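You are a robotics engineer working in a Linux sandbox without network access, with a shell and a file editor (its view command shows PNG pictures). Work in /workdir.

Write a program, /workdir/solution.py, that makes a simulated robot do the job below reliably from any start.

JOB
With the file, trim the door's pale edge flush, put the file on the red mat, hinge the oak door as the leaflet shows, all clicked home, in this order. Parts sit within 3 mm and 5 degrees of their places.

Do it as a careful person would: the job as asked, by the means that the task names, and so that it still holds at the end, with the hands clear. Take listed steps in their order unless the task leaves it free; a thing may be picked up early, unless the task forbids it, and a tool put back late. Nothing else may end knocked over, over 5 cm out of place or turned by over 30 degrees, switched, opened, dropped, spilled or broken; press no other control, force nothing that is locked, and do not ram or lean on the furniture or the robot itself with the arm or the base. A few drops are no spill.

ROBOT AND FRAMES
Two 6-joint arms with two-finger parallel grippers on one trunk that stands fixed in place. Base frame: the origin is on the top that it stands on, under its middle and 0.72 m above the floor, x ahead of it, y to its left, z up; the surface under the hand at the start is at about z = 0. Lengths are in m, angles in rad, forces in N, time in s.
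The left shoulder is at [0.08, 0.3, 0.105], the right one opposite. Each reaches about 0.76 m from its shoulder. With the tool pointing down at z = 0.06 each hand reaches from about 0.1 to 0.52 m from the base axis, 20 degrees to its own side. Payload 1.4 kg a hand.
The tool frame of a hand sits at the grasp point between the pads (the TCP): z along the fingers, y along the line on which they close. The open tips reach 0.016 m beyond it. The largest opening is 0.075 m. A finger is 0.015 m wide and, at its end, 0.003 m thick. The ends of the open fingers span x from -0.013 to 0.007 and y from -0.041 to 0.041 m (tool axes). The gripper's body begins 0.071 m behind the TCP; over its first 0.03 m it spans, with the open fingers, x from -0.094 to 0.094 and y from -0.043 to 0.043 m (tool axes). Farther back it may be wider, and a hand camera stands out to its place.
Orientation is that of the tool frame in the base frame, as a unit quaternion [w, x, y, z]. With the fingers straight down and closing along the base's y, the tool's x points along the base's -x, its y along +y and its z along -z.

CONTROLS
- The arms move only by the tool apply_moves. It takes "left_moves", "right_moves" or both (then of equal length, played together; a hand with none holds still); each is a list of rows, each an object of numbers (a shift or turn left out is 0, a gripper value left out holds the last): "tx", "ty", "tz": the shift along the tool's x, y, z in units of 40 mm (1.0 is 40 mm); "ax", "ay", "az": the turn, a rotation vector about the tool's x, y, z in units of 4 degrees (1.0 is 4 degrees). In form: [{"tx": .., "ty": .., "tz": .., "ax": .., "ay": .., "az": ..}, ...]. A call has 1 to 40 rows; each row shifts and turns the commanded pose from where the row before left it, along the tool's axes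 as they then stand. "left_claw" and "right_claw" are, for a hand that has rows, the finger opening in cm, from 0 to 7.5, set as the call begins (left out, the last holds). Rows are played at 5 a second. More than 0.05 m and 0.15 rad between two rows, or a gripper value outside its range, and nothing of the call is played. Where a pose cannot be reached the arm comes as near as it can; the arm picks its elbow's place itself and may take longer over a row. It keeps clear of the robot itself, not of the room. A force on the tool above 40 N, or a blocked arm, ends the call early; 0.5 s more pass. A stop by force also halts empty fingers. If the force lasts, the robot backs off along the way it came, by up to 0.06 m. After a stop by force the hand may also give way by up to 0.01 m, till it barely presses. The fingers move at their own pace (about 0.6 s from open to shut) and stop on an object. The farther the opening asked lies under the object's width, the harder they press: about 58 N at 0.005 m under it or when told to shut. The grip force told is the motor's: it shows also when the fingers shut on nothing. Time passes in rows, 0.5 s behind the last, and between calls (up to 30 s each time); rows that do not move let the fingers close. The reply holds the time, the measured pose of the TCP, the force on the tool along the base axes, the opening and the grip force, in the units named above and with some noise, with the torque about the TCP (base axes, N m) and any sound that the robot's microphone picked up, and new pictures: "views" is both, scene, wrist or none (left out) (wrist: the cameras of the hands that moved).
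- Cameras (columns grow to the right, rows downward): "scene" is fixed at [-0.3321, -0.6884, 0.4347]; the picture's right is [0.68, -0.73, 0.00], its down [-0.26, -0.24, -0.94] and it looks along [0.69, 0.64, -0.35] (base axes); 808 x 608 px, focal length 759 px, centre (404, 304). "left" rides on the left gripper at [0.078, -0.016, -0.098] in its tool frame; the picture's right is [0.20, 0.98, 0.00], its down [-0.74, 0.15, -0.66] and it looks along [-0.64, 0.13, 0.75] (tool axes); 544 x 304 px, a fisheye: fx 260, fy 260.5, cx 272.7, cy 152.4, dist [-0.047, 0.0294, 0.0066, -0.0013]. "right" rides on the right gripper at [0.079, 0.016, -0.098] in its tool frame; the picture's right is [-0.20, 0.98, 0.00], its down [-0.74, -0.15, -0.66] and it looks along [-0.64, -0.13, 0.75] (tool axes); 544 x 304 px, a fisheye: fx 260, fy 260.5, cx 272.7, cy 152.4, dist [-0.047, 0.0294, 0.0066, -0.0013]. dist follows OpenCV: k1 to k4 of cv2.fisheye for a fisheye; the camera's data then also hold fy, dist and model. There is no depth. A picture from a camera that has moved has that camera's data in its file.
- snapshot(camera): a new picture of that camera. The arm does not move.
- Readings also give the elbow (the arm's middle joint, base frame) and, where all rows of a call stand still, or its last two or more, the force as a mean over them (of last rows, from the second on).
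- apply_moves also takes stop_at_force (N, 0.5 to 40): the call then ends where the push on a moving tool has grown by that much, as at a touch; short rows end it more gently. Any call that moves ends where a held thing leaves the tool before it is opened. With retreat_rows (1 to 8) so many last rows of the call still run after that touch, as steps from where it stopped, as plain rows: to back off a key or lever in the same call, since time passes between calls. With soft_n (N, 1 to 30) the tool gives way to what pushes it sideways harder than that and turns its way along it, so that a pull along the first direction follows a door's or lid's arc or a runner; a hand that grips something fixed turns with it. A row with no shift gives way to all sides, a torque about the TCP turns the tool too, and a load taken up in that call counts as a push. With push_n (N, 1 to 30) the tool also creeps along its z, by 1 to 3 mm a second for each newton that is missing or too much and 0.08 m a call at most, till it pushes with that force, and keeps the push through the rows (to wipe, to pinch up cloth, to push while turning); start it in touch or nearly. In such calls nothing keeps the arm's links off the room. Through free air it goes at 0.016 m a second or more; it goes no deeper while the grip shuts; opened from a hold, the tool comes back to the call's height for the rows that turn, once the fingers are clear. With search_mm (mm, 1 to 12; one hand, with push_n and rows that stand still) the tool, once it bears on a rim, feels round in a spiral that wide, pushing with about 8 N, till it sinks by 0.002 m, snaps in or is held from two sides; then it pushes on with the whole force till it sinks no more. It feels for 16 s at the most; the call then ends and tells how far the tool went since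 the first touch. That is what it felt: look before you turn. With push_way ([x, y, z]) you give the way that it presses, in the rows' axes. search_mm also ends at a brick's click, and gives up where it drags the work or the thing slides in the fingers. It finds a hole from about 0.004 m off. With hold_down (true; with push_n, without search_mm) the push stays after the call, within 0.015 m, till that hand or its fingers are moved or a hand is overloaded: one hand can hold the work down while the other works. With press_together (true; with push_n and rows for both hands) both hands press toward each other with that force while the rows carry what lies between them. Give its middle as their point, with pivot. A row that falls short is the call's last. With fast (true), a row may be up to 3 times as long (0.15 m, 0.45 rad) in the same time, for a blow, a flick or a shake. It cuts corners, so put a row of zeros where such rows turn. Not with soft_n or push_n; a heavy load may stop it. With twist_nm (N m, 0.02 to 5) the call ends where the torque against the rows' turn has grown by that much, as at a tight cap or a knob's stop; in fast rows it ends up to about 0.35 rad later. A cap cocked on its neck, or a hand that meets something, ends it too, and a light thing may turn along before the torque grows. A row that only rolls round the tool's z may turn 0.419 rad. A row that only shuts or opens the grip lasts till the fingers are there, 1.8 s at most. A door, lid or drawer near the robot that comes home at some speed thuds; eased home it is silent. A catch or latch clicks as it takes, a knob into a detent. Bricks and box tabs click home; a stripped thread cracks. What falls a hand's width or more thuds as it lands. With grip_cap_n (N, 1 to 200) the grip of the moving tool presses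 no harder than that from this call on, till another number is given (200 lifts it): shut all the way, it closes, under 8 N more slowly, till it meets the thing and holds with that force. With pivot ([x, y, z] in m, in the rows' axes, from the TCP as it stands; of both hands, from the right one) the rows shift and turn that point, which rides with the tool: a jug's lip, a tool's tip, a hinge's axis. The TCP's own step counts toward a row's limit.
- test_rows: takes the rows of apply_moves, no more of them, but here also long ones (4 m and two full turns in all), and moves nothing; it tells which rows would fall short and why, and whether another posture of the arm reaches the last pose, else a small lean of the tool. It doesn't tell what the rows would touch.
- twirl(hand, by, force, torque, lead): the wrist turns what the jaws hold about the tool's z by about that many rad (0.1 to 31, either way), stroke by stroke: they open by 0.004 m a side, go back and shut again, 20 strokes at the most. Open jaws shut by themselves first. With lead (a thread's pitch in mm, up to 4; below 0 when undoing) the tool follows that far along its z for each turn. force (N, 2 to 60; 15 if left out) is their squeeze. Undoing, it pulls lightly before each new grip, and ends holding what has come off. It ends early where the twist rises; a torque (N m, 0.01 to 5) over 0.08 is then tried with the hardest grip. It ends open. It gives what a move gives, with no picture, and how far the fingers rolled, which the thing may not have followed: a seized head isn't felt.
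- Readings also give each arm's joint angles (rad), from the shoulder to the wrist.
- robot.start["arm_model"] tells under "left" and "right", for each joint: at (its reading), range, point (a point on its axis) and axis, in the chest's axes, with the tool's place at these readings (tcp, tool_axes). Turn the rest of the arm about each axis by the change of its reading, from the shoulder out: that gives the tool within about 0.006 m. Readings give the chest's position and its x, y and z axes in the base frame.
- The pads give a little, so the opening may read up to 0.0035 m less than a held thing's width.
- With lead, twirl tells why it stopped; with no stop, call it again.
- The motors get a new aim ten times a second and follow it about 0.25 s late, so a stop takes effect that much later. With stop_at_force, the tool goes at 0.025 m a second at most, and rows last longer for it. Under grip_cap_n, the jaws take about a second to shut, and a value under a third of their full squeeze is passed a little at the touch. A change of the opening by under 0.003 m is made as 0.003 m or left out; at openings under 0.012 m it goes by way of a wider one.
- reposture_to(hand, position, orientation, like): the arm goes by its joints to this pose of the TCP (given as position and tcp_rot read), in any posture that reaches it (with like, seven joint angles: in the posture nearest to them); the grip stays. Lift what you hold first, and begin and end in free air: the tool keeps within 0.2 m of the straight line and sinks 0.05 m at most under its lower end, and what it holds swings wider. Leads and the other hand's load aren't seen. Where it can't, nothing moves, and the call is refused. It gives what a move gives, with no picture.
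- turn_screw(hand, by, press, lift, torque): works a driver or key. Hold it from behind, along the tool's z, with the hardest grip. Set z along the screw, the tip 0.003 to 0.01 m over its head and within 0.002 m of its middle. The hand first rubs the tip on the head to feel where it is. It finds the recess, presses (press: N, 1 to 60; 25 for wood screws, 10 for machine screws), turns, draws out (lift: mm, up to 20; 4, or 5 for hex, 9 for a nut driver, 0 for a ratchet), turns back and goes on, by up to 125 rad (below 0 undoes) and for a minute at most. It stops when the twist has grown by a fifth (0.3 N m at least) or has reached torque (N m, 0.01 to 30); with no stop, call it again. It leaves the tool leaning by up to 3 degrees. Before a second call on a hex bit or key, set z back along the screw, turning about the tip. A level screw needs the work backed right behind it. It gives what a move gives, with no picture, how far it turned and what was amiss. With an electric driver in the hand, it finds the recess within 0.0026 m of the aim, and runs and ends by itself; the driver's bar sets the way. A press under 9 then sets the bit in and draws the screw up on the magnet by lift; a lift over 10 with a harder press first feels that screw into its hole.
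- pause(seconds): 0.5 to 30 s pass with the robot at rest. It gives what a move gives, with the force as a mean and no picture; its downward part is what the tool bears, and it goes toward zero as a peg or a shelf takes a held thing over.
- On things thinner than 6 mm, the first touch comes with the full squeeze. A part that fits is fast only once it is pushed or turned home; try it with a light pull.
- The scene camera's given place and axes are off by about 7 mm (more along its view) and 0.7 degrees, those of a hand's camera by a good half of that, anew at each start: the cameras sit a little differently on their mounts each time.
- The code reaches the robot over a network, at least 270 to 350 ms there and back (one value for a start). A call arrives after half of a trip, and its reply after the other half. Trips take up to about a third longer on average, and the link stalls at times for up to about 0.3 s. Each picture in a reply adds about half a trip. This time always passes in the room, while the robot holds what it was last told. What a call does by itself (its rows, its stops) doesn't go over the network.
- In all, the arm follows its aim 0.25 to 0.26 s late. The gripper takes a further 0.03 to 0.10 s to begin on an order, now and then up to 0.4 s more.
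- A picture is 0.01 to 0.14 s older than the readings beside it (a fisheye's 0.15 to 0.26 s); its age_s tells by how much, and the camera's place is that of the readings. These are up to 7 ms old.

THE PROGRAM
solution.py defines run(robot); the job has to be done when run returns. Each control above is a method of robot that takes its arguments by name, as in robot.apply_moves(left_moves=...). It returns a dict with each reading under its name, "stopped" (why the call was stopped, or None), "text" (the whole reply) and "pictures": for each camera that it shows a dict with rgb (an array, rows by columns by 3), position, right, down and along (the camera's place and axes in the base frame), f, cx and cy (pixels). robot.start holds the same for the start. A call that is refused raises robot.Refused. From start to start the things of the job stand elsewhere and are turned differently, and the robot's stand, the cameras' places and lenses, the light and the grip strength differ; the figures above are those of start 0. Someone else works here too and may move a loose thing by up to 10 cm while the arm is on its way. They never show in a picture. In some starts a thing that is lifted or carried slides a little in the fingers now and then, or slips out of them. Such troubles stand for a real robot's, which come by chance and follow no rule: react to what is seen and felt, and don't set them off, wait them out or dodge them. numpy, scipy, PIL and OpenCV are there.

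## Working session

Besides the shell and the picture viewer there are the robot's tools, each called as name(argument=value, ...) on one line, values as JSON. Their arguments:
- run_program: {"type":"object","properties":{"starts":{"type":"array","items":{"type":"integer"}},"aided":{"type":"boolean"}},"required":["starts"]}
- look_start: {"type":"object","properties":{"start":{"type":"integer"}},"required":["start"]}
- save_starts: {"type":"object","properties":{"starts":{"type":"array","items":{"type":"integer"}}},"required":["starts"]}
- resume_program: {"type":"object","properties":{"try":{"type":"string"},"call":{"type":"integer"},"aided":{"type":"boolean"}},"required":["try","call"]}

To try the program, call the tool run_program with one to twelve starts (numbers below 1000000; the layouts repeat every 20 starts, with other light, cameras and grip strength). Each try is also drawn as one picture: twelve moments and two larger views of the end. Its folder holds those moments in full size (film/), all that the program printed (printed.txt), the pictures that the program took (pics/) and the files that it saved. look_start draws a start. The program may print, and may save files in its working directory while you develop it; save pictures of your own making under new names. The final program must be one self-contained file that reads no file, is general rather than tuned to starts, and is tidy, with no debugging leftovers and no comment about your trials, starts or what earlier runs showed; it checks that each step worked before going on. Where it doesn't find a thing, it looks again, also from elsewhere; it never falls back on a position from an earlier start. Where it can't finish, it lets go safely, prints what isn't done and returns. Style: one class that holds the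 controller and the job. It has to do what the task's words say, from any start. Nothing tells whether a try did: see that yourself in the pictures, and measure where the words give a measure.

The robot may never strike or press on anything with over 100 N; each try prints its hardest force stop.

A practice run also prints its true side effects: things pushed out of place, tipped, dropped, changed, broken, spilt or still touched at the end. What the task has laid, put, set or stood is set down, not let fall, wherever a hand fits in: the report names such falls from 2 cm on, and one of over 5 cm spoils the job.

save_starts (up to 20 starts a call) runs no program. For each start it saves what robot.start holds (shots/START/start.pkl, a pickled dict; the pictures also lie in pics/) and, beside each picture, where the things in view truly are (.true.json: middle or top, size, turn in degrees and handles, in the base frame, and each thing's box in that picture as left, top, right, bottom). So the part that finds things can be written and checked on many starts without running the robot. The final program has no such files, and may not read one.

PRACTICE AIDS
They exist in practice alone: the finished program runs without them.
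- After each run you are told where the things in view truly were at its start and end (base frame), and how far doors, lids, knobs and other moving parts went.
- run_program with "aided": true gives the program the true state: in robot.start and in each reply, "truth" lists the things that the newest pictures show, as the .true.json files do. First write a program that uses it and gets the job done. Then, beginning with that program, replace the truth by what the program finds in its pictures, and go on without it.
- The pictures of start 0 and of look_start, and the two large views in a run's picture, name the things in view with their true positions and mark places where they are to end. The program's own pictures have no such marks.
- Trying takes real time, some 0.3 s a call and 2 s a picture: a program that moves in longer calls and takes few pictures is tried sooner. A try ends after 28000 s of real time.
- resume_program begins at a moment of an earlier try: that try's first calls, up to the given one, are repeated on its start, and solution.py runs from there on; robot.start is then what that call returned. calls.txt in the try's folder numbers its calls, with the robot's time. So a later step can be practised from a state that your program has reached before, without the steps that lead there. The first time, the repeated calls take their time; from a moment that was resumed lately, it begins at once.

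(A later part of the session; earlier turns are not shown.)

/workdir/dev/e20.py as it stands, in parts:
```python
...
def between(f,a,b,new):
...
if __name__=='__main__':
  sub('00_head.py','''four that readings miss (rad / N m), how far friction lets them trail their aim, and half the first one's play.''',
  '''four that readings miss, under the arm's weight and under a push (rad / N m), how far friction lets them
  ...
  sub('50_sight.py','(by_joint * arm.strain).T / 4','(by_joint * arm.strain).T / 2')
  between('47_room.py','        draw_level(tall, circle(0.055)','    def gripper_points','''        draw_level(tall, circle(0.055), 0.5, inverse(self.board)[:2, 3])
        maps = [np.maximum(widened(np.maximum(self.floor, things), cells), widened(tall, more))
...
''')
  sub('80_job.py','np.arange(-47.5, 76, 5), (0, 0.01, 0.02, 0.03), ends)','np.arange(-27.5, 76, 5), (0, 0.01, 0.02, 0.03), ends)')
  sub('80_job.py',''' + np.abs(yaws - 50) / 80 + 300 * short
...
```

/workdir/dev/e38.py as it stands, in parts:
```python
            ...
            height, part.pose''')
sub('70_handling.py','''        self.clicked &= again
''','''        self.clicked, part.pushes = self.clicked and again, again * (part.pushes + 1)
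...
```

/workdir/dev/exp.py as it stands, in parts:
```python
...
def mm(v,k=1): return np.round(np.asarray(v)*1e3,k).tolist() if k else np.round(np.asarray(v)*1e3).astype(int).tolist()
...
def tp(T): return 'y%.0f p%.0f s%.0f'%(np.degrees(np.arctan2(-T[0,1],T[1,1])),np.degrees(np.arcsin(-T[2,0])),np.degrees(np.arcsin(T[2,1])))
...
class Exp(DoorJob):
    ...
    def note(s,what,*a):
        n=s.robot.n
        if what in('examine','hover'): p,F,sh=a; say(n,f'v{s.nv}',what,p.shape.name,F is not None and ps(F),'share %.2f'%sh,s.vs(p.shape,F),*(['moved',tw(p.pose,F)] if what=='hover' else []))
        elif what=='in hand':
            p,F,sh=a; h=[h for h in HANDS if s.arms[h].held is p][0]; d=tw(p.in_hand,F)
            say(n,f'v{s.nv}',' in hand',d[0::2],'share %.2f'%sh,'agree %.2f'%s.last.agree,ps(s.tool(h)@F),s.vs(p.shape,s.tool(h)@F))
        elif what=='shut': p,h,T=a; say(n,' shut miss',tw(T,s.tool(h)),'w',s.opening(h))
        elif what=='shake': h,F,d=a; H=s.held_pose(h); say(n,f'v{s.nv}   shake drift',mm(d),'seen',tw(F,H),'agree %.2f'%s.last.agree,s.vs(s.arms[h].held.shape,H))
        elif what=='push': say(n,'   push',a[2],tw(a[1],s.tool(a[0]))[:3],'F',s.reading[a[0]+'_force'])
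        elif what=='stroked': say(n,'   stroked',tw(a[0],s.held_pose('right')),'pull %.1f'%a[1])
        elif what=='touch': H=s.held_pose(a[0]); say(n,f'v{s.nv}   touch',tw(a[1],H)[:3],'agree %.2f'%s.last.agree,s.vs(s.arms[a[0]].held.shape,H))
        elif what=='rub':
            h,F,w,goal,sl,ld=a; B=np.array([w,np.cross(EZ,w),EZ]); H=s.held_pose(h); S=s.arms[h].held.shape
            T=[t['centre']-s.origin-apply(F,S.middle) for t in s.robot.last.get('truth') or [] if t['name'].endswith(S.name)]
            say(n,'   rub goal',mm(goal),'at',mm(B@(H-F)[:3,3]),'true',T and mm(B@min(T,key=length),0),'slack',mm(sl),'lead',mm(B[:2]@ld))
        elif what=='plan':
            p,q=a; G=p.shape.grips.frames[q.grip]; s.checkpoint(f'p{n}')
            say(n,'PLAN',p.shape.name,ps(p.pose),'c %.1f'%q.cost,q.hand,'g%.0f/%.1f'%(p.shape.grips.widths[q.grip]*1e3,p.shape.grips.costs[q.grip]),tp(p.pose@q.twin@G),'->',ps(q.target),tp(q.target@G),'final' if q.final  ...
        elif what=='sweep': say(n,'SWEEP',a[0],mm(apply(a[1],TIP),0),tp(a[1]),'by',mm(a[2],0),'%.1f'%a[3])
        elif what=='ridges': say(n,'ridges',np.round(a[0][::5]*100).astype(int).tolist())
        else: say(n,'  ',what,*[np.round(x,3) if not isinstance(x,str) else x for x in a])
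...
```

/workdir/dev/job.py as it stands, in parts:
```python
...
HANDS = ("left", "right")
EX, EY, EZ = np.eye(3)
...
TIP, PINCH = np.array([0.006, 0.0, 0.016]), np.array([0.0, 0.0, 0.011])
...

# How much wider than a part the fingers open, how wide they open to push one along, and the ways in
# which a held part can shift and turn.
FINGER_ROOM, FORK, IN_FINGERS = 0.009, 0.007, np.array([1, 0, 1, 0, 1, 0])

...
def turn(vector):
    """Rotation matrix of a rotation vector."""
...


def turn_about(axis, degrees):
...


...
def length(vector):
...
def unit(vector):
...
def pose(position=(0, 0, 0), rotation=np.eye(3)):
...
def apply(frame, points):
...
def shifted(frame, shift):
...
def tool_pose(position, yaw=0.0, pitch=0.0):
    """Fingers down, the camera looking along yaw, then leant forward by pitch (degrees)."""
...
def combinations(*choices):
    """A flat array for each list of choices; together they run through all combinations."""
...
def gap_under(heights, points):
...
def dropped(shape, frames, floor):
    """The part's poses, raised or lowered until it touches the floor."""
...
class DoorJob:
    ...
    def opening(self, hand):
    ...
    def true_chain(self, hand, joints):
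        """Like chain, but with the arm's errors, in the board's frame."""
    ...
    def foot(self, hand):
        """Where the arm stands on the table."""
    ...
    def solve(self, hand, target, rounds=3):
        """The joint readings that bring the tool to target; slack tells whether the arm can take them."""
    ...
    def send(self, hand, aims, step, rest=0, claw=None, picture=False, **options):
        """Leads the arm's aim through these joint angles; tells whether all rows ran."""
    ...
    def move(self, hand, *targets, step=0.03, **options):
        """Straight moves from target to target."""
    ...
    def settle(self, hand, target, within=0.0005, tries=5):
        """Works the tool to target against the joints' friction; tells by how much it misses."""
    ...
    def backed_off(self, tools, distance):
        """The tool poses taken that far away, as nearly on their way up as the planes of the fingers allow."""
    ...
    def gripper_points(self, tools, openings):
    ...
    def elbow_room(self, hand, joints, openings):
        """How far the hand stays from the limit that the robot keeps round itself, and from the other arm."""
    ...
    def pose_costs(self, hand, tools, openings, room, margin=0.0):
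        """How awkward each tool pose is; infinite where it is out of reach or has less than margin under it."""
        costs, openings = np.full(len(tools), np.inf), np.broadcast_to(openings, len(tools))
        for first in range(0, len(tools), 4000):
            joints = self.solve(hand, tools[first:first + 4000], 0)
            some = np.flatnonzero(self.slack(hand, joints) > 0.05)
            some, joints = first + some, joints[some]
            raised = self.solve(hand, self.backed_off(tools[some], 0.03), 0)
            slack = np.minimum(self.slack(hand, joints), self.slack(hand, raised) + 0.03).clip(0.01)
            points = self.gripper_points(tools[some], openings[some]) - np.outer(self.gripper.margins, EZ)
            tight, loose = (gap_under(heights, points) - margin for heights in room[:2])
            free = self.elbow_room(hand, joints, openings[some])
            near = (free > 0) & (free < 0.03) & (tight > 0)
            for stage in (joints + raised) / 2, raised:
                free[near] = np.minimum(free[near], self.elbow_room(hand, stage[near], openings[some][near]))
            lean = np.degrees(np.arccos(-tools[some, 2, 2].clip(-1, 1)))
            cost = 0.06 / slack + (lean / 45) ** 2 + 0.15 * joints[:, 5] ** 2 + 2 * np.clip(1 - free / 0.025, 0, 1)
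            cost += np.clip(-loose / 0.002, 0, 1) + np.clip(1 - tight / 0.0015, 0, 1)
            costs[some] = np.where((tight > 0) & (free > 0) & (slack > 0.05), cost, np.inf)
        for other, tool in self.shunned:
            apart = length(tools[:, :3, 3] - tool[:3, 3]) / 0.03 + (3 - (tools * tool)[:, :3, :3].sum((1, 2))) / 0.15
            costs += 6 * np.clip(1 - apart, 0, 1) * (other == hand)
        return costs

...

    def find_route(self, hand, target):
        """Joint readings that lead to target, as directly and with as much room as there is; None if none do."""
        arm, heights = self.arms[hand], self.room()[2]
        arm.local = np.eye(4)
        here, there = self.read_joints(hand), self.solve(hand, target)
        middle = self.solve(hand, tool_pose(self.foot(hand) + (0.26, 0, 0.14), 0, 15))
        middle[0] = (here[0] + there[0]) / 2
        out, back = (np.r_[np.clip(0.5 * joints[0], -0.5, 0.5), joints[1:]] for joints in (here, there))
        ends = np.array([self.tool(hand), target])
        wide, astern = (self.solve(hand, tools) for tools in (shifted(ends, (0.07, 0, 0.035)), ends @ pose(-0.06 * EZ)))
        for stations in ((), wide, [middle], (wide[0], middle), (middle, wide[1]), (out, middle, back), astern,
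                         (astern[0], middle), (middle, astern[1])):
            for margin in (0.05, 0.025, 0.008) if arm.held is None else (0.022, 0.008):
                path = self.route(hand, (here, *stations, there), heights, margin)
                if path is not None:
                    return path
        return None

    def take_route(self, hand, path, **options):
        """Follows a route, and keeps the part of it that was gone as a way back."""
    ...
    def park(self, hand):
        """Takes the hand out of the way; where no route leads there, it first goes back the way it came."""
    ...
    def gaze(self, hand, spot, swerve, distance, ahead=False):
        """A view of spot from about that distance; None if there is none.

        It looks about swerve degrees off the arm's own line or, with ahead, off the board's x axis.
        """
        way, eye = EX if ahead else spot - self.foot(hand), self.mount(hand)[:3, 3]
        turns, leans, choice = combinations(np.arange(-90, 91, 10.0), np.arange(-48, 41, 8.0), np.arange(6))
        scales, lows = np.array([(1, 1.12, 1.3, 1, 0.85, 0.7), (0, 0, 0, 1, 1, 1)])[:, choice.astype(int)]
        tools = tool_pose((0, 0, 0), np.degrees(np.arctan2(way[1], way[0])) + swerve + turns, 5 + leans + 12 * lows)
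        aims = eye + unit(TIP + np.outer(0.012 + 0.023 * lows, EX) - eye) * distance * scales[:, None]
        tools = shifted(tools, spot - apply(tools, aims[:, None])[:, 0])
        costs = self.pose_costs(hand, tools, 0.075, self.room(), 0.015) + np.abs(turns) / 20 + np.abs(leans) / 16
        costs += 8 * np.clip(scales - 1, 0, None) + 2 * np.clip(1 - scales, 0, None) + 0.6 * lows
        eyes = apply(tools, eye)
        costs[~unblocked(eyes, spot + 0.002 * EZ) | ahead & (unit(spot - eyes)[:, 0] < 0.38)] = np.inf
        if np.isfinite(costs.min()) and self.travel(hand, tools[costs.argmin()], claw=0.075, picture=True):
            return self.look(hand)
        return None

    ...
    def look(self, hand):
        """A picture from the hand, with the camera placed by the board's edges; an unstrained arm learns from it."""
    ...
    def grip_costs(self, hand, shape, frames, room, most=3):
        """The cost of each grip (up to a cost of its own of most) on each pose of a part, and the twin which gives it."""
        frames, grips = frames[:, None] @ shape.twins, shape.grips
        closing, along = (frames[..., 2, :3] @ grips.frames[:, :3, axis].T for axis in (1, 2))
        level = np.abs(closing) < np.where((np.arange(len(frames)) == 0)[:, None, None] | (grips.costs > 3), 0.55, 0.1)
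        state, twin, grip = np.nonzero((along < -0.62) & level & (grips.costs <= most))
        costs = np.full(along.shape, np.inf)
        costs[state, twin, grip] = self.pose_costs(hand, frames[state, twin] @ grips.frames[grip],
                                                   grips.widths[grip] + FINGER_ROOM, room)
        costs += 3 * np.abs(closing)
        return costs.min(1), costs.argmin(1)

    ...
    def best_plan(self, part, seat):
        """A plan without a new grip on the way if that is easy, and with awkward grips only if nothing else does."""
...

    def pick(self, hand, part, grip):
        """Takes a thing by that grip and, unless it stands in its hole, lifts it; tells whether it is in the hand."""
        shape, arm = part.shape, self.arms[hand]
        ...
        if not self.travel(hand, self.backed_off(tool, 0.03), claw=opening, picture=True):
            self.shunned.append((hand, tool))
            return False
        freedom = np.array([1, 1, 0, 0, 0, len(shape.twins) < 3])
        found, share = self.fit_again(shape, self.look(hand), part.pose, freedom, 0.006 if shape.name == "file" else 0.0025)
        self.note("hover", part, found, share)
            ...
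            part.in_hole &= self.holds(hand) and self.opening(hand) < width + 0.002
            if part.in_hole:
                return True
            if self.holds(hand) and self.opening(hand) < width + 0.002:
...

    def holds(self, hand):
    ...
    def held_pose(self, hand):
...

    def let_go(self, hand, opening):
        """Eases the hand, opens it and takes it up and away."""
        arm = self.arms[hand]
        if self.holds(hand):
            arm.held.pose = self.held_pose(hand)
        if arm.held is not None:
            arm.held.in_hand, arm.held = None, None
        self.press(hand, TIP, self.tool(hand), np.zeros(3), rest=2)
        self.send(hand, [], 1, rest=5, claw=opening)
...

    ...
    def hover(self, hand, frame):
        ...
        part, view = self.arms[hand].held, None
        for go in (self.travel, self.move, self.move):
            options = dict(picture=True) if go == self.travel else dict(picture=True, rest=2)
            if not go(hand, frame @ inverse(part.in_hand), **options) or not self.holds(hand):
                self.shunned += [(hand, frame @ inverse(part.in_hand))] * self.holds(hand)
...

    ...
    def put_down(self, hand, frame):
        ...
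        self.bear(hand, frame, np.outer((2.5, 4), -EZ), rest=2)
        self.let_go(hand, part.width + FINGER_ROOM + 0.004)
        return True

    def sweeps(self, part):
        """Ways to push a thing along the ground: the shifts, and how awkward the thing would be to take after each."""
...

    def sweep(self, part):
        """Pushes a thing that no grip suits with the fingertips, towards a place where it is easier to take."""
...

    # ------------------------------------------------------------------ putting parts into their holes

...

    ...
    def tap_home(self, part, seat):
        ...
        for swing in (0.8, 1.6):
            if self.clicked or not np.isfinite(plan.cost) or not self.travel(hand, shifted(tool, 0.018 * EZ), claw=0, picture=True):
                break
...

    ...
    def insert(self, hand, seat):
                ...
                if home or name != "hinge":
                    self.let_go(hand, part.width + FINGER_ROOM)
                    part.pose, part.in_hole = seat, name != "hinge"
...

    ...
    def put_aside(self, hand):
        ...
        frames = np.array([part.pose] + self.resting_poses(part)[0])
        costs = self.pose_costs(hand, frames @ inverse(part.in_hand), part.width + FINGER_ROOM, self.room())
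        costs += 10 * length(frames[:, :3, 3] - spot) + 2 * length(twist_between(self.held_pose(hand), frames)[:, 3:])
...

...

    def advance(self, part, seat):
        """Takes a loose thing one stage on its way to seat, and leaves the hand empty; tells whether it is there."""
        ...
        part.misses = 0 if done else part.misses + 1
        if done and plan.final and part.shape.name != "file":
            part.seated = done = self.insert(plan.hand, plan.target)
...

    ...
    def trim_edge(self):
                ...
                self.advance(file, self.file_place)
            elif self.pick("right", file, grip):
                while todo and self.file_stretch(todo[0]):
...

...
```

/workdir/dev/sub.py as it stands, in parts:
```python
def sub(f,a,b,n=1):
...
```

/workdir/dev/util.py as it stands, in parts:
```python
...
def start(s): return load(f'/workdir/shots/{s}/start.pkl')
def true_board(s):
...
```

```bash
cd /workdir/dev; cat > t111.py <<'E'
from exp import *
import sys
class T(DoorJob):
    def travel(s,*a,**k): return False
    def note(s,w,*a): s.got=a
    def route(self, hand, stations, heights, margin):
        arm = self.arms[hand]
        path = np.vstack([np.linspace(first, second, int(np.abs(second - first).max() / 0.07) + 2) for first, second in zip(stations, stations[1:])])
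        tools = self.true_chain(hand, path)[0] @ arm.local
        points = [self.gripper_points(tools, opening) for opening in (self.opening(hand), 0.075 * (arm.held is None))]
        lifts = np.clip(margin - gap_under(heights, np.concatenate(points, 1)), 0, None)
        path = self.solve(hand, shifted(tools, cv2.dilate(lifts[:, None], np.ones((3, 1))) * EZ))
        path[:, 3] -= np.clip(path[:, 3] - arm.limits[3, 1] + 0.03, 0, 0.12)
        ways = np.vstack([np.linspace(stations[0], path[0], 4), path, np.linspace(path[-1], stations[-1], 4)])
        slack, free = self.slack(hand, ways), self.elbow_room(hand, ways, self.opening(hand))
        s=self; s.why.append('L%.0f/%.0f s%.2f f%.0f@%d/%d'%(lifts.max()*1e3,lifts[-1]*1e3,slack.min(),free.min()*1e3,len(free)-free.argmin(),len(free)))
        return super().route(hand,stations,heights,margin)
j=T(Record(start=start(17))); j.board=pose(true_board(17)); f=j.foot('left'); j.reading=dict(j.reading)
for name,rest,cells in (('pin',1,((.08,0),(.062,.04),(0,.125),(-.025,-.15),(0,-.125),(.062,0))),('cover',2,((.08,.04),(.062,-.04)))):
  S=j.shapes[name]
  for dx,dy in cells:
    for yaw in (0,50,100,150):
        sp=f+(dx,dy,.01); F=dropped(S,pose((*sp[:2],0),turn_about(EZ,float(yaw+180*(int(dy*1e3+dx*1e3)%2)))@S.rests[rest]),j.floor)
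        p=Record(shape=S,pose=F,in_hand=None); j.parts=[p]; j.shunned=[]
        room=j.room(p); R=[j.grip_costs(h,S,F[None],room,9) for h in HANDS]; c=np.array([r[0][0]+S.grips.costs for r in R])
        if np.isfinite(c.min()):
            side,g=np.unravel_index(c.argmin(),c.shape); tool=F@S.twins[R[side][1][0,g]]@S.grips.frames[g]; h=HANDS[side]; op=S.grips.widths[g]+FINGER_ROOM; kind='grip'
        else:
            j.got=None; j.sweep(p)
            if j.got is None or not np.isfinite(j.got[3]): continue
            h,tool,op,kind=j.got[0],j.got[1],FORK,'sweep'
        j.reading[h+'_grip_width']=op; j.why=[]
        if j.find_route(h,j.backed_off(tool,.03)) is None: print(name,dx,dy,yaw,kind,h,tp(tool),j.solve(h,tool),'|',' ; '.join(j.why[i] for i in (2,5,20)))
E
OMP_NUM_THREADS=1 python -W ignore t111.py
```

```text
pin 0.08 0 0 grip left y-90 p-17 s-15 [ 0.71 -0.15  2.54  1.15  1.64 -0.9 ] | L265/265 s-0.74 f9@1/25 ; L265/265 s-0.75 f9@1/60 ; L265/265 s-0.79 f9@1/38
pin 0.062 0.04 0 sweep left y-71 p-20 s-23 [ 0.39 -0.02  2.52  1.2   1.6  -0.92] | L261/261 s-0.77 f16@1/25 ; L261/261 s-0.80 f16@1/59 ; L261/261 s-0.82 f16@1/37
pin 0.062 0.04 50 grip left y-40 p-17 s-15 [-0.03 -0.11  2.51  1.15  1.59 -0.76] | L263/263 s-0.73 f15@1/25 ; L263/263 s-0.75 f15@1/59 ; L263/263 s-0.78 f15@1/37
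pin 0 0.125 0 grip left y90 p-18 s-0 [-1.56  0.06  2.3   1.08  1.58  0.01] | L514/384 s-1.15 f35@1/32 ; L470/384 s-1.12 f35@1/57 ; L465/384 s-1.17 f35@1/43
pin 0 0.125 50 grip left y140 p-22 s-0 [-1.98  0.04  2.35  1.07  1.41  0.44] | L518/56 s-1.19 f27@1/38 ; L471/56 s-1.16 f27@1/61 ; L470/56 s-1.20 f27@1/50
pin 0 0.125 100 grip left y100 p-19 s0 [-1.64  0.06  2.31  1.08  1.55  0.11] | L514/389 s-1.15 f35@1/33 ; L474/389 s-1.14 f35@1/59 ; L464/389 s-1.18 f35@1/44
pin 0 0.125 150 grip left y60 p-22 s0 [-1.33  0.07  2.32  1.11  1.69 -0.26] | L394/394 s-1.19 f21@1/28 ; L394/394 s-1.19 f21@1/57 ; L447/394 s-1.23 f21@1/39
pin -0.025 -0.15 0 grip left y180 p-23 s-0 [ 2.3  -0.03  2.43  1.    1.86 -0.81] | L431/51 s-1.15 f27@1/42 ; L370/51 s-1.09 f7@12/63 ; L377/51 s-1.13 f27@1/54
pin -0.025 -0.15 100 grip left y-170 p-18 s-0 [ 2.21 -0.04  2.39  1.    1.77 -0.73] | L428/51 s-1.12 f27@5/41 ; L370/51 s-1.08 f5@9/62 ; L374/51 s-1.11 f27@5/53
pin 0 -0.125 100 grip left y-170 p-30 s-0 [ 2.29  0.04  2.44  1.06  1.88 -0.61] | L434/53 s-1.25 f7@1/43 ; L361/53 s-1.20 f-14@12/64 ; L386/53 s-1.24 f7@1/55
pin 0 -0.125 150 grip left y-120 p-6 s-15 [ 1.54 -0.07  2.36  1.06  1.39 -0.59] | L409/409 s-1.11 f20@1/32 ; L409/409 s-1.11 f20@1/59 ; L409/409 s-1.11 f20@1/42
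pin 0.062 0 0 sweep left y-71 p-20 s-23 [ 0.38 -0.02  2.52  1.2   1.61 -0.93] | L261/261 s-0.77 f16@1/25 ; L261/261 s-0.80 f16@1/59 ; L261/261 s-0.82 f16@1/37
pin 0.062 0 150 sweep left y-71 p-20 s-23 [ 0.34 -0.03  2.53  1.2   1.63 -0.96] | L261/261 s-0.77 f16@1/25 ; L261/261 s-0.79 f16@1/59 ; L261/261 s-0.82 f16@1/37
cover 0.08 0.04 0 sweep left y-80 p-0 s-25 [ 0.09 -0.2   2.54  1.23  1.46 -1.33] | L260/260 s-0.78 f19@1/29 ; L260/260 s-0.81 f19@1/59 ; L260/260 s-0.84 f19@1/40
cover 0.08 0.04 50 sweep left y-80 p-0 s-25 [ 0.13 -0.18  2.52  1.23  1.44 -1.3 ] | L259/259 s-0.77 f24@1/28 ; L259/259 s-0.79 f24@1/59 ; L259/259 s-0.83 f24@1/40
cover 0.062 -0.04 0 sweep left y51 p-20 s23 [-0.13  0.03  2.47  1.2   1.58  0.84] | L262/262 s-0.77 f22@1/24 ; L262/262 s-0.79 f22@1/59 ; L262/262 s-0.82 f22@1/36
cover 0.062 -0.04 50 sweep left y71 p-20 s23 [-0.41 -0.01  2.51  1.2   1.55  0.9 ] | L261/261 s-0.77 f16@1/25 ; L261/261 s-0.80 f16@1/59 ; L261/261 s-0.82 f16@1/37
cover 0.062 -0.04 150 sweep left y40 p-0 s25 [ 0.55 -0.18  2.52  1.22  1.7   1.27] | L265/265 s-0.77 f23@1/27 ; L265/265 s-0.79 f23@1/59 ; L265/265 s-0.82 f23@1/38
```

```bash
cd /workdir/dev; cat > e39.py <<'E'
from e20 import *
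sub('47_room.py','''            for stage in (joints + raised) / 2, raised:
                free[near] = np.minimum(free[near], self.elbow_room(hand, stage[near], openings[some][near]))
''','''            for stage in (joints + raised) / 2, raised:
                free[near] = np.minimum(free[near], self.elbow_room(hand, stage[near], openings[some][near]))
            tight = np.minimum(tight, gap_under(room[0], points + (above - tools[some])[:, None, :3, 3]) + 0.01)
''')
sub('47_room.py','''            raised = self.solve(hand, self.backed_off(tools[some], 0.03), 0)
''','''            above = self.backed_off(tools[some], 0.03)
            raised = self.solve(hand, above, 0)
''')
between('47_room.py','''    def route(self, hand''','''    def find_route''','''    def route(self, hand, stations, claw, heights, margin):
        """Joint readings through these stations, raised so that margin stays under the gripper and what it holds."""
        arm = self.arms[hand]
        path = np.vstack([np.linspace(first, second, int(np.abs(second - first).max() / 0.07) + 2)
                          for first, second in zip(stations, stations[1:])])
        tools = self.true_chain(hand, path)[0]
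        points = self.gripper_points(tools, claw)
        if arm.held is not None:
            points = np.concatenate([points, apply(tools @ arm.held.in_hand, arm.held.shape.outline)], 1)
        lifts = np.clip(margin - gap_under(heights, points), 0, None)
        path = self.solve(hand, shifted(tools, cv2.dilate(lifts[:, None], np.ones((3, 1))) * EZ))
        path[:, 3] -= np.clip(path[:, 3] - arm.limits[3, 1] + 0.03, 0, 0.12)
        ways = np.vstack([np.linspace(stations[0], path[0], 4), path, np.linspace(path[-1], stations[-1], 4)])
        slack, free = self.slack(hand, ways), self.elbow_room(hand, ways, claw)
        fits = slack.min() > min(slack[0] - 0.005, 0.01) and free.min() > min(free[[0, -1]].min() - 0.002, 0.004)
        return np.vstack([path, stations[-1]]) if fits and lifts.max() < 0.14 else None

    def travel(self, hand, target, claw=None, picture=True):
        """Takes the tool to target over all that is in its way, after the other hand has made room."""
        arm, other = self.arms[hand], HANDS[hand == "left"]
        if not self.arms[other].parked and not self.park(other):
            return False
        path = self.find_route(hand, target, claw)
        if path is None and arm.held is None and not arm.parked and self.park(hand):
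            path = self.find_route(hand, target, claw)
        if path is None:
            return False
        if claw is not None and claw < self.opening(hand) - 0.005 and self.elbow_room(hand, path, 0.075).min() < 0.02:
            self.send(hand, [], 1, rest=4, claw=claw)
        return self.take_route(hand, path, claw=claw, picture=picture)

''')
sub('47_room.py','''    def find_route(self, hand, target):''','''    def find_route(self, hand, target, claw=None):''')
sub('47_room.py','''        arm.local = np.eye(4)
''','''        arm.local, claw = np.eye(4), self.opening(hand) if claw is None else claw
''')
sub('47_room.py','path = self.route(hand, (here, *stations, there), heights, margin)','path = self.route(hand, (here, *stations, there), claw, heights, margin)')
sub('47_room.py','def travel(self, hand, target, claw=None, picture=True):\n        """Takes the tool to target over all that is in its way, after the other hand has made room."""','def travel(self, hand, target, claw=None):\n        """Takes the tool to target over all that is in its way, after the other hand has made room; a picture comes with it."""')
sub('47_room.py','claw=claw, picture=picture)','claw=claw, picture=True)')
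sub('47_room.py','self.travel(hand, tools[costs.argmin()], claw=0.075, picture=True)','self.travel(hand, tools[costs.argmin()], 0.075)')
sub('70_handling.py','self.travel(hand, shifted(tool, 0.018 * EZ), claw=0, picture=True)','self.travel(hand, shifted(tool, 0.018 * EZ), 0)')
sub('70_handling.py','''        for go in (self.travel, self.move, self.move):
            options = dict(picture=True) if go == self.travel else dict(picture=True, rest=2)
''','''        for go, options in [(self.travel, {})] + 2 * [(self.move, dict(picture=True, rest=2))]:
''')
between('70_handling.py','''    def pick(self, hand''','''        freedom = np.array''','''    def reach(self, hand, part, grip):
        """Brings the open hand over a thing, ready for that grip; a pose to which no way leads is shunned."""
        tool = part.pose @ part.shape.grips.frames[grip]
        done = self.travel(hand, self.backed_off(tool, 0.03), part.shape.grips.widths[grip] + FINGER_ROOM[part.shape.name])
        self.shunned += [(hand, tool)] * (not done)
        return done

    def pick(self, hand, part, grip):
        """Takes the thing that the hand has reached and, unless it stands in its hole, lifts it; tells whether it is held."""
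        shape, arm = part.shape, self.arms[hand]
        frame, width = shape.grips.frames[grip], shape.grips.widths[grip]
''')
sub('70_handling.py','''        self.shunned.append((hand, tool))
        self.let_go(hand, opening)
''','''        self.shunned.append((hand, tool))
        self.let_go(hand)
''')
sub('70_handling.py','''    def let_go(self, hand, opening):
        """Eases the hand, opens it and takes it up and away."""
        arm = self.arms[hand]
        if self.holds(hand):
            arm.held.pose = self.held_pose(hand)
        if arm.held is not None:
            arm.held.in_hand, arm.held = None, None
''','''    def let_go(self, hand, wider=0.0):
        """Eases the hand, opens it and takes it up and away."""
        arm, opening = self.arms[hand], self.opening(hand)
        if self.holds(hand):
            arm.held.pose = self.held_pose(hand)
        if arm.held is not None:
            opening = arm.held.width + FINGER_ROOM[arm.held.shape.name] + wider
            arm.held.in_hand, arm.held = None, None
''')
sub('70_handling.py','self.let_go(hand, part.width + FINGER_ROOM + 0.004)','self.let_go(hand, 0.004)')
sub('70_handling.py','self.let_go(hand, part.width + FINGER_ROOM)','self.let_go(hand)')
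sub('80_job.py','self.let_go(hand, part.width + FINGER_ROOM)','self.let_go(hand)')
sub('80_job.py','part.width + FINGER_ROOM, self.room())','part.width + FINGER_ROOM[part.shape.name], self.room())')
sub('70_handling.py','grips.widths[grip] + FINGER_ROOM, room)','grips.widths[grip] + FINGER_ROOM[shape.name], room)')
sub('00_head.py','''# How much wider than a part the fingers open, how wide they open to push one along, and the ways in
# which a held part can shift and turn.
FINGER_ROOM, FORK, IN_FINGERS = 0.009, 0.007, np.array([1, 0, 1, 0, 1, 0])''','''# How much wider than a thing the fingers open, how wide they open to push one along, and the ways in
# which a held thing can shift and turn.
FINGER_ROOM = {"file": 0.02, "hinge": 0.009, "pin": 0.009, "cover": 0.009}
FORK, IN_FINGERS = 0.007, np.array([1, 0, 1, 0, 1, 0])''')
between('70_handling.py','''    def sweep(self, part):''','''    # ------------------------------------------------------------------ putting parts''','''    def sweep_starts(self, part, shifts, costs):
        """Poses of the fingertips behind a thing, their strokes for these shifts, and what they cost with each hand."""
        corners, middle = apply(part.pose, part.shape.corners), apply(part.pose, part.shape.middle)
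        which, gaps, yaws, pitches, rolls = combinations(np.arange(len(shifts)), (0.008, 0.016), np.arange(0.0, 360, 20),
                                                         (-35.0, -20, 0, 20, 40, 55), (-25.0, 0, 25))
        ways, tools = unit(shifts[which]), tool_pose((0, 0, 0), yaws, pitches) @ pose(rotation=turn_about(EX, rolls))
        tips = self.gripper_points(tools, FORK)[:, self.gripper.points[:, 2] == TIP[2]]
        spots = middle - ways * (gaps + ((middle - corners) @ ways.T).max(0))[:, None] - tips.mean(1)
        spots[:, 2] = corners[:, 2].min() + 0.002 - tips[..., 2].min(1)
        starts, strokes = shifted(tools, spots), shifts[which] + ways * (gaps[:, None] - 0.005)
        totals = np.array([sum(self.pose_costs(hand, shifted(starts, share * strokes), FORK, room)
                               for share, room in ((0, self.room()), (0.5, self.room(part)), (1, self.room(part))))
                           for hand in HANDS])
        return starts, strokes, totals / 4 + costs[which] + 50 * gaps + np.abs(rolls) / 40

    def sweep(self, part):
        """Pushes a thing that no grip suits with the fingertips, towards a place where it is easier to take."""
        shifts, costs = self.sweeps(part)
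        order = np.argsort(costs)
        for some in (order[first:first + 16] for first in range(0, len(order), 16)):
            starts, strokes, totals = self.sweep_starts(part, shifts[some], costs[some])
            for side, best in zip(*np.unravel_index(np.argsort(totals, None)[:100:20], totals.shape)):
                hand, start = HANDS[side], starts[best]
                if np.isfinite(totals[side, best]) and self.travel(hand, self.backed_off(start, 0.03), FORK):
                    self.note("sweep", hand, start, strokes[best], totals[side, best])
                    self.shunned.append((hand, start))
                    self.look(hand)
                    if self.move(hand, self.backed_off(start, 0.01), start, step=0.008) and self.settle(hand, start, 0.001, 2) < 0.004:
                        self.move(hand, *shifted(start, np.linspace(0, strokes[best], 8)), step=0.004)
                    self.move(hand, self.backed_off(self.tool(hand), 0.03), step=0.008)
                    return

''')
between('80_job.py','''        if part.in_hole:
            height, part.pose''','''        if done and plan.final and''','''        plan = None if part.misses == 3 and not part.in_hole else self.reach_for(part, seat)
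        if plan is None:
            if part.shape.name != "file" and not part.in_hole:
                self.sweep(part)
            part.sharp, part.misses = False, part.misses + 1
            return False
        done = self.pick(plan.hand, part, plan.grip)
        part.misses = 0 if done else part.misses + 1
''')
sub('80_job.py','''    def advance(self, part, seat):''','''    def reach_for(self, part, seat):
        """Plans a thing's way to seat and brings the hand over it; returns the plan, or None if no grip can be reached."""
        height = np.clip(part.pose[2, 3] - seat[2, 3], 0.003, 0.008)
        for _ in range(5):
            if part.in_hole:
                part.pose = seat
                plan = self.plan(part, seat, False)
                part.pose = shifted(plan.target, height * EZ)
            else:
                plan = self.best_plan(part, seat)
                part.pose = part.pose @ plan.twin
            self.note("plan", part, plan)
            if not np.isfinite(plan.cost) or self.reach(plan.hand, part, plan.grip):
                return plan if np.isfinite(plan.cost) else None
        return None

    def advance(self, part, seat):''')
sub('80_job.py','elif self.pick("right", file, grip):','elif self.reach("right", file, grip) and self.pick("right", file, grip):')
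E
python e39.py; sh build.sh; sed -i 's/tp(p.pose@q.twin@G)/tp(p.pose@G)/' exp.py; grep -n "FINGER_ROOM" job.py | cut -c1-140
cat > t110.py <<'E'
"""near-foot maps: per cell and yaw: g grip (left) G grip (right), s/S sweep only, x nothing"""
from exp import *
import sys
class T(DoorJob):
    def travel(s,h,T,claw=None):
        s.hand=h; s.n+=1; return s.find_route(h,T,claw) is not None
    def note(s,w,*a):
        if w=='sweep': raise StopIteration
lay,name,rest=int(sys.argv[1]),sys.argv[2],int(sys.argv[3])
j=T(Record(start=start(lay))); j.board=pose(true_board(lay)); S=j.shapes[name]; f=j.foot('left'); print(lay,name,rest,'foot',mm(f,0))
dys=(.15,.125,.105,.08,.04,0,-.04,-.08,-.105,-.125,-.15); t=time.time()
print('     ',' '.join('%4d'%(y*1e3) for y in dys))
for dx in (.08,.062,.048,.025,0,-.025):
    row=[]
    for dy in dys:
        sp=f+(dx,dy,0.01); cell=''
        for yaw in (0,50,100,150):
            F=dropped(S,pose((*sp[:2],0),turn_about(EZ,float(yaw+180*(int(dy*1e3+dx*1e3)%2)))@S.rests[rest]),j.floor); C=apply(F,S.corners)-f
            if ((abs(C[:,0])<.036)&(abs(C[:,1])<.1)).any() or (length(C[:,:2])<.042).any(): cell+='.'; continue
            p=Record(shape=S,pose=F,in_hand=None); j.parts=[p]; j.shunned=[]; j.n=0; room=j.room(p); got='x'
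            for k in range(5):
                R=[j.grip_costs(h,S,F[None],room,9) for h in HANDS]; c=np.array([r[0][0]+S.grips.costs for r in R])
                if not np.isfinite(c.min()): break
                side,g=np.unravel_index(c.argmin(),c.shape); p.pose=F@S.twins[R[side][1][0,g]]
                if j.reach(HANDS[side],p,g): got='gG'[side] if k==0 else str(k); break
            if got=='x':
                try: j.sweep(p)
                except StopIteration: got='sS'[j.hand=='right']
            cell+=got; j.parts=[]
        row.append(cell)
    print('%5d'%(dx*1e3),' '.join(row),flush=True)
print('%.0fs'%(time.time()-t))
E
(OMP_NUM_THREADS=1 timeout 550 python -W ignore t110.py 17 pin 1 > /tmp/m1.txt 2>&1 &  OMP_NUM_THREADS=1 timeout 550 python -W ignore t110.py 17 cover 2 > /tmp/m2.txt 2>&1; wait); cat /tmp/m1.txt /tmp/m2.txt
```

```text
86:FINGER_ROOM = {"file": 0.02, "hinge": 0.009, "pin": 0.009, "cover": 0.009}
1484:                                                   grips.widths[grip] + FINGER_ROOM[shape.name], room)
1534:        done = self.travel(hand, self.backed_off(tool, 0.03), part.shape.grips.widths[grip] + FINGER_ROOM[part.shape.name])
1585:            opening = arm.held.width + FINGER_ROOM[arm.held.shape.name] + wider
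1844:        costs = self.pose_costs(hand, frames @ inverse(part.in_hand), part.width + FINGER_ROOM[part.shape.name], self.room())
17 pin 1 foot [-309, 370, 0]
       150  125  105   80   40    0  -40  -80 -105 -125 -150
   80 gggg gggg gggg gggg gggg gggg gggg gggg gggg gggg gggg
   62 gggg gggg gggg gggg sggg xxxx gsgs gggg gggG gggg gggg
   48 gggg gggg gggg sggg xxxx .... xxxx gggg gggg gggg gggg
   25 gggg g1gg .... .... .... .... .... .... .... gggg gggg
    0 g1gg g1gg .... .... .... .... .... .... .... gg1g gg1g
  -25 g21g 412g .... .... .... .... .... .... .... gg11 1g1g
86s
17 cover 2 foot [-309, 370, 0]
       150  125  105   80   40    0  -40  -80 -105 -125 -150
   80 gggg gggg gggg gggg ssgg ssgs sggs gggg gggg gggg gggg
   62 gggg gggg gggg gggg sgss xxxx ssss gggg gggg gggg gggg
   48 gggg gggg g.gg .sg. .xx. .... .xx. .gg. .gg. gggg gggg
   25 gggg gggs .... .... .... .... .... .... .... gggg ggGg
    0 g1gg g1ss .... .... .... .... .... .... .... SSsg 1g1g
  -25 g22g 11sg .... .... .... .... .... .... .... 1s11 1g1g
97s
```

```bash
cd /workdir; python dev/t103.py 036 2>&1 | grep -v "^$" | cut -c1-200 | awk '/start203|start209|start237/{skip=1} /start20[67]|start21[2568]|start23[049]/{skip=0} !skip' | head -130
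```

```text
203 hl28: hl4: hl-20: hl-4:e hl-4: hl-32:e4 hl-16: hl0: hl-36: hl-20:e hl-20: hl0:e5 hl20: hl4: hl-36: hl28:e hl28: hl-16:e4 hl-36: hl-20: hl4: hl-4:e6 hl16: hl-8: hl-32: hl4:e hl4: hl28:
206 hl20:grbs hl8:grbs pl20:gTrbsp!p pl12:gTr5bsp!p pl4:gTr4bsp!p pl0:gTrbsp!p cl28:grbsp!p cl12:grbsp!pe
207 hl8:grbs hl-4:grbs pl8:gTr5Tr5Trrbs!p pl4:gTr5Tr5Tr5e pl12:gTr4bsp!p pl0:gTrrbsp!p pl0:gTrrbsp! cl16:gr5bs!p cl8:grbsp!pe
209 hl24:grbs hl-4:grbs pl20:gTrbsp!p pl12:gTrrbs!p pl4:gTrbsp!p pl-4:gTrrrbsp!p cl32:grbs!e cr12:gspppsppptppptpppe cr12:gspppsppptppptpppe cr12:gspppsppptppptpppe cr12:gspppsppptppptpppe cr12:gsppps
212 hl36:grbs hl-4:grbse hl16:grbs pl28:gXee pl28:gTr4bs!p pl20:gTr4bs!p pl8:gTr4bs!p pl10:ge pl44:gTrrbse pl12:gsp!p cl40:grbse cr16:gs!p cl16:grbs!pe
215 hl20:grbs hl8:grbs pl20:gTrbsp!p pl16:gTrrbsp! pl6:ge pl-40:e pl-40:gTr4bse pl8:gsp!pe11
216 hl20:grbs hl8:grbs pl20:gTr5bsp!p pl12:gTrrbs!p pl0:ee pl4:gTrrrbsp!p pl-2:ge pl44:gTrrbse pl8:e pl8:gsp!p cl2:ge cr-44:ge cr16:grbsp!p cl-30:ge cl44:ge cl12:grbs!pe
218 hl36:grbs hl8:grrbs pl28:gTrbs!p pl20:gTrrbs!p pl12:gTrrbs!p pl-2:ge pl44:gTrrbse pl12:gs!p cl40:grrrbse cr12:gs!p cl16:grbs!pe
230 hl12:grbs hl-24:ge hl4:grbs pl8:gTrrrbs!p pl4:gTr4bs!p pl4:gTrrbs!p pl-0:ge pl-48:gTr5Tr5bse pl8:e pl8:gs!p cl24:e cl12:grbsp!p cl-48:ge cl12:gr4bs!pe
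234 hr24:grbs hl12:grbs pr20:gTrrbsp!p pl28:gTrrbspppspppt!p pl10:ge pl-40:gTrbse pr12:gsp!p pl4:ge pl46:ge pr44:gTrrbse pl12:gspppsppptpppt!p cl8:ge cr12:grbs!p cl-48:ge cl16:grbsp!pe
237 hr24:grbs hl12:grbs pl32:gTr4bse pr8:gsp!p pl28:gTrrbs!p pl-28: pl-32: pl-20: pl0:e pl0:e pl0:ee pl12:gTr5bsp!p pl-20: pl-32: pl-4: pl-40:ee
239 hr28:grbs hl12:gr4bs pr24:gTrrbs!p pl-36:gTr7bse pr8:gs!p pl-20:gTrrbs!p pl2:ge pl-48:e pl-48:gTr5bse pl12:gspp!p cl8:ge cr16:grbspppsppptp!p cl-20:ge cl20:grbsp!pe
pin in 32 ['0.01', '0.08', '0.09', '0.09', '0.09', '0.09', '0.10', '0.10', '0.11', '0.12', '0.12', '0.12', '0.12', '0.12', '0.13', '0.14', '0.14', '0.14', '0.14', '0.15', '0.15', '0.15', '0.15', '0.15
pin out 18 ['0.02', '0.14', '0.17', '0.20', '0.23', '0.25', '0.28', '0.30', '0.31', '0.32', '0.35', '0.37', '0.38', '0.42', '0.44', '0.50', '0.53', '0.54']
cover out 3 ['0.29', '0.36', '0.51']
hinge out 1 ['0.10']
```

```bash
cd /workdir; cat dev/mock.py | cut -c1-220; OMP_NUM_THREADS=1 timeout 500 python -W ignore dev/mock.py 036_start234 hinge 1 2>&1 | tail -5; grep -v "rub\|look\|push\|back\|touch\|shake" /tmp/mock/trace.txt | cut -c1-170 | tail -25
```

```text
"""ideal-arm mock for smoke tests: python mock.py run ck"""
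import sys,os; sys.path.insert(0,'/workdir/dev')
from exp import *
class Mock:
    Refused=KeyboardInterrupt
    def __init__(s,st): s.start=st; s.r=dict(st); s.j=None; s.n=0; s.click=0.15; s.rnd=np.random.default_rng(int(os.environ.get('SEED',0)))
    def reply(s,hand,pic):
        r=dict(s.r,stopped=None,text='ok'+(' heard: snap' if s.rnd.random()<s.click*(s.j.arms[hand].strain is not 0.0 and np.any(s.j.arms[hand].strain)) else ''),pictures={hand:s.j.robot.start['pictures'][hand]} if pic e
    def apply_moves(s,views='none',**k):
        for hand in HANDS:
            if hand+'_moves' not in k: continue
            rows=np.array([[r[c] for c in('tx','ty','tz','ax','ay','az')] for r in k[hand+'_moves']])*ROW_UNITS
            assert 1<=len(rows)<=40 and np.isfinite(rows).all() and length(rows[:,:3]).max()<.05 and length(rows[:,3:]).max()<.15
            arm=s.j.arms[hand]; q=arm.aim; T=s.j.chain(arm,q)[0]; w=Rotation.from_matrix(T[:3,:3]).as_quat()
            J=np.array(s.r[hand+'_joint angles'],float); J[arm.used]=q
            s.r=dict(s.r); s.r.update({hand+'_position':T[:3,3],hand+'_tcp_rot':np.roll(w,1),hand+'_joint angles':J})
            if hand+'_claw' in k: s.r[hand+'_grip_width']=k[hand+'_claw']/100 or s.w
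            return s.reply(hand,views=='wrist')
    def snapshot(s,camera): return s.reply(camera,True)
class Smoke(Exp):
    def look(s,hand):
        s.picture(hand); tool=s.tool(hand); v=make_view(s.robot.start['pictures'][hand],tool@s.mount(hand)); v.hand=hand; v.agree=1; v.tool=tool
        v.smooth=v.rgb.astype(np.float32); v.gripper=v.blocked=s.gripper_mask(v,tool,s.opening(hand)); s.last=v; return v
    def pick(s,hand,part,grip): s.robot.r.w=part.shape.grips.widths[grip]-.002; part.trusted=True; return super().pick(hand,part,grip)
    def examine(s,part): part.sharp=True; return True
    def hinge_yaw(s,v,y): super().hinge_yaw(v,y); [setattr(h,'seated',True) or setattr(h,'pose',pose((CUP_X,yy,DOOR_TOP))) for h,yy in zip(s.known('hinge'),(-CUP_Y,CUP_Y))]; return 0.
    def checkpoint(s,n): pass
if __name__=='__main__':
    d='/workdir/runs/'+sys.argv[1]; ck=d+'/ck_'+sys.argv[2]+'.pkl'; n=load(ck)['robot'][0]
    os.makedirs('/tmp/mock',exist_ok=True); os.chdir('/tmp/mock'); open('trace.txt','w').close(); open('log.pkl','w').close()
    m=Mock({c[0]:c for c in calls(d)}[n][3]); j=Smoke(m,resume=ck); m.j=j
    if len(sys.argv)>3:
        for h,yy in zip(j.known('hinge'),(-CUP_Y,CUP_Y)): h.seated=True; h.pose=pose((CUP_X,yy,DOOR_TOP))
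    j.go(j.hinge_door,int(os.environ.get('N',120)),300)
CAPPED
 end call 239 real 366 wait 0 cpu 363

175 PLAN pin [-99, 436, 6] t2 h-89 c 8.9 left g13/3.2 y-89 p21 s-1 -> [-90, 0, 62] t0 h-60 y-60 p20 s0 stage
177 v1000 hover pin [-98, 437, 6] t2 h-89 share -0.18 err [-3.3, -1.6, -5.7] t0 y45.0 moved [0.5, 1.3, 0.0, 0.0, 0.0, 0.0]
182  shut miss [6.3, 1.0, 6.4, 0.2, -1.9, -0.4] w 0.011
189 PLAN pin [-93, 10, 48] t3 h105 c 1.0 right g13/0.4 y105 p7 s1 -> [18, -61, 53] t0 h60 y60 p4 s0 final
191 v1000 hover pin [-92, 8, 48] t3 h105 share -0.09 err [117.1, -173.8, 36.4] t180 y82.0 moved [1.6, -1.5, 0.0, 0.0, 0.0, 0.0]
196  shut miss [1.9, 4.6, 8.1, 1.7, -0.7, 0.6] w 0.011
201 !!  ok heard: snap
204 PLAN pin [39, 442, 6] t90 h-79 c 5.8 left g13/0.0 y-79 p10 s-0 -> [-90, 90, 57] t90 h-105 y-60 p10 s0 stage
206 v1000 hover pin [40, 441, 6] t90 h-79 share -0.10 err [0.9, -1.5, -0.0] t91 y-171.0 moved [0.7, -1.8, 0.0, 0.0, 0.0, 0.0]
211  shut miss [6.7, -2.3, 8.7, -0.2, -1.8, -0.8] w 0.011
218 PLAN pin [-92, 95, 48] t88 h-52 c inf left g13/0.0 y-60 p-88 s-0 -> [-125, 285, 27] t180 h150 y-30 p0 s-0 stage
218 PLAN pin [-92, 95, 48] t88 h-52 c inf left g13/0.0 y-60 p-88 s-0 -> [-125, 285, 27] t180 h150 y-30 p0 s-0 stage
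218 PLAN pin [-92, 95, 48] t88 h-52 c inf left g13/0.0 y-60 p-88 s-0 -> [-125, 285, 27] t180 h150 y-30 p0 s-0 stage
218 PLAN pin [-92, 95, 48] t88 h-52 c inf left g13/0.0 y-60 p-88 s-0 -> [-125, 285, 27] t180 h150 y-30 p0 s-0 stage
218 PLAN pin [-92, 95, 48] t88 h-52 c inf left g13/0.0 y-60 p-88 s-0 -> [-125, 285, 27] t180 h150 y-30 p0 s-0 stage
226 PLAN pin [-208, 181, 10] t180 h127 c 11.5 left g13/0.4 y-53 p4 s0 -> [-125, 285, 27] t180 h150 y-30 p4 s-0 stage
227 v1000 hover pin [-208, 181, 10] t180 h127 share -0.19 err [0.7, -0.6, -0.1] t180 y82.0 moved [0.0, 0.1, 0.0, 0.0, 0.0, 0.0]
232  shut miss [4.6, -4.5, 6.1, -1.3, -1.2, 0.8] w 0.011
239 PLAN pin [-126, 286, 23] t179 h150 c inf left g13/0.0 y-30 p-1 s-0 -> [-125, 285, 27] t180 h150 y-30 p0 s-0 stage
239 PLAN pin [-126, 286, 23] t179 h150 c inf left g13/0.0 y-30 p-1 s-0 -> [-125, 285, 27] t180 h150 y-30 p0 s-0 stage
239 PLAN pin [-126, 286, 23] t179 h150 c inf left g13/0.0 y-30 p-1 s-0 -> [-125, 285, 27] t180 h150 y-30 p0 s-0 stage
239 PLAN pin [-126, 286, 23] t179 h150 c inf left g13/0.0 y-30 p-1 s-0 -> [-125, 285, 27] t180 h150 y-30 p0 s-0 stage
239 PLAN pin [-126, 286, 23] t179 h150 c inf left g13/0.0 y-30 p-1 s-0 -> [-125, 285, 27] t180 h150 y-30 p0 s-0 stage
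CAPPED
end call 239 real 366 wait 0 cpu 363
```

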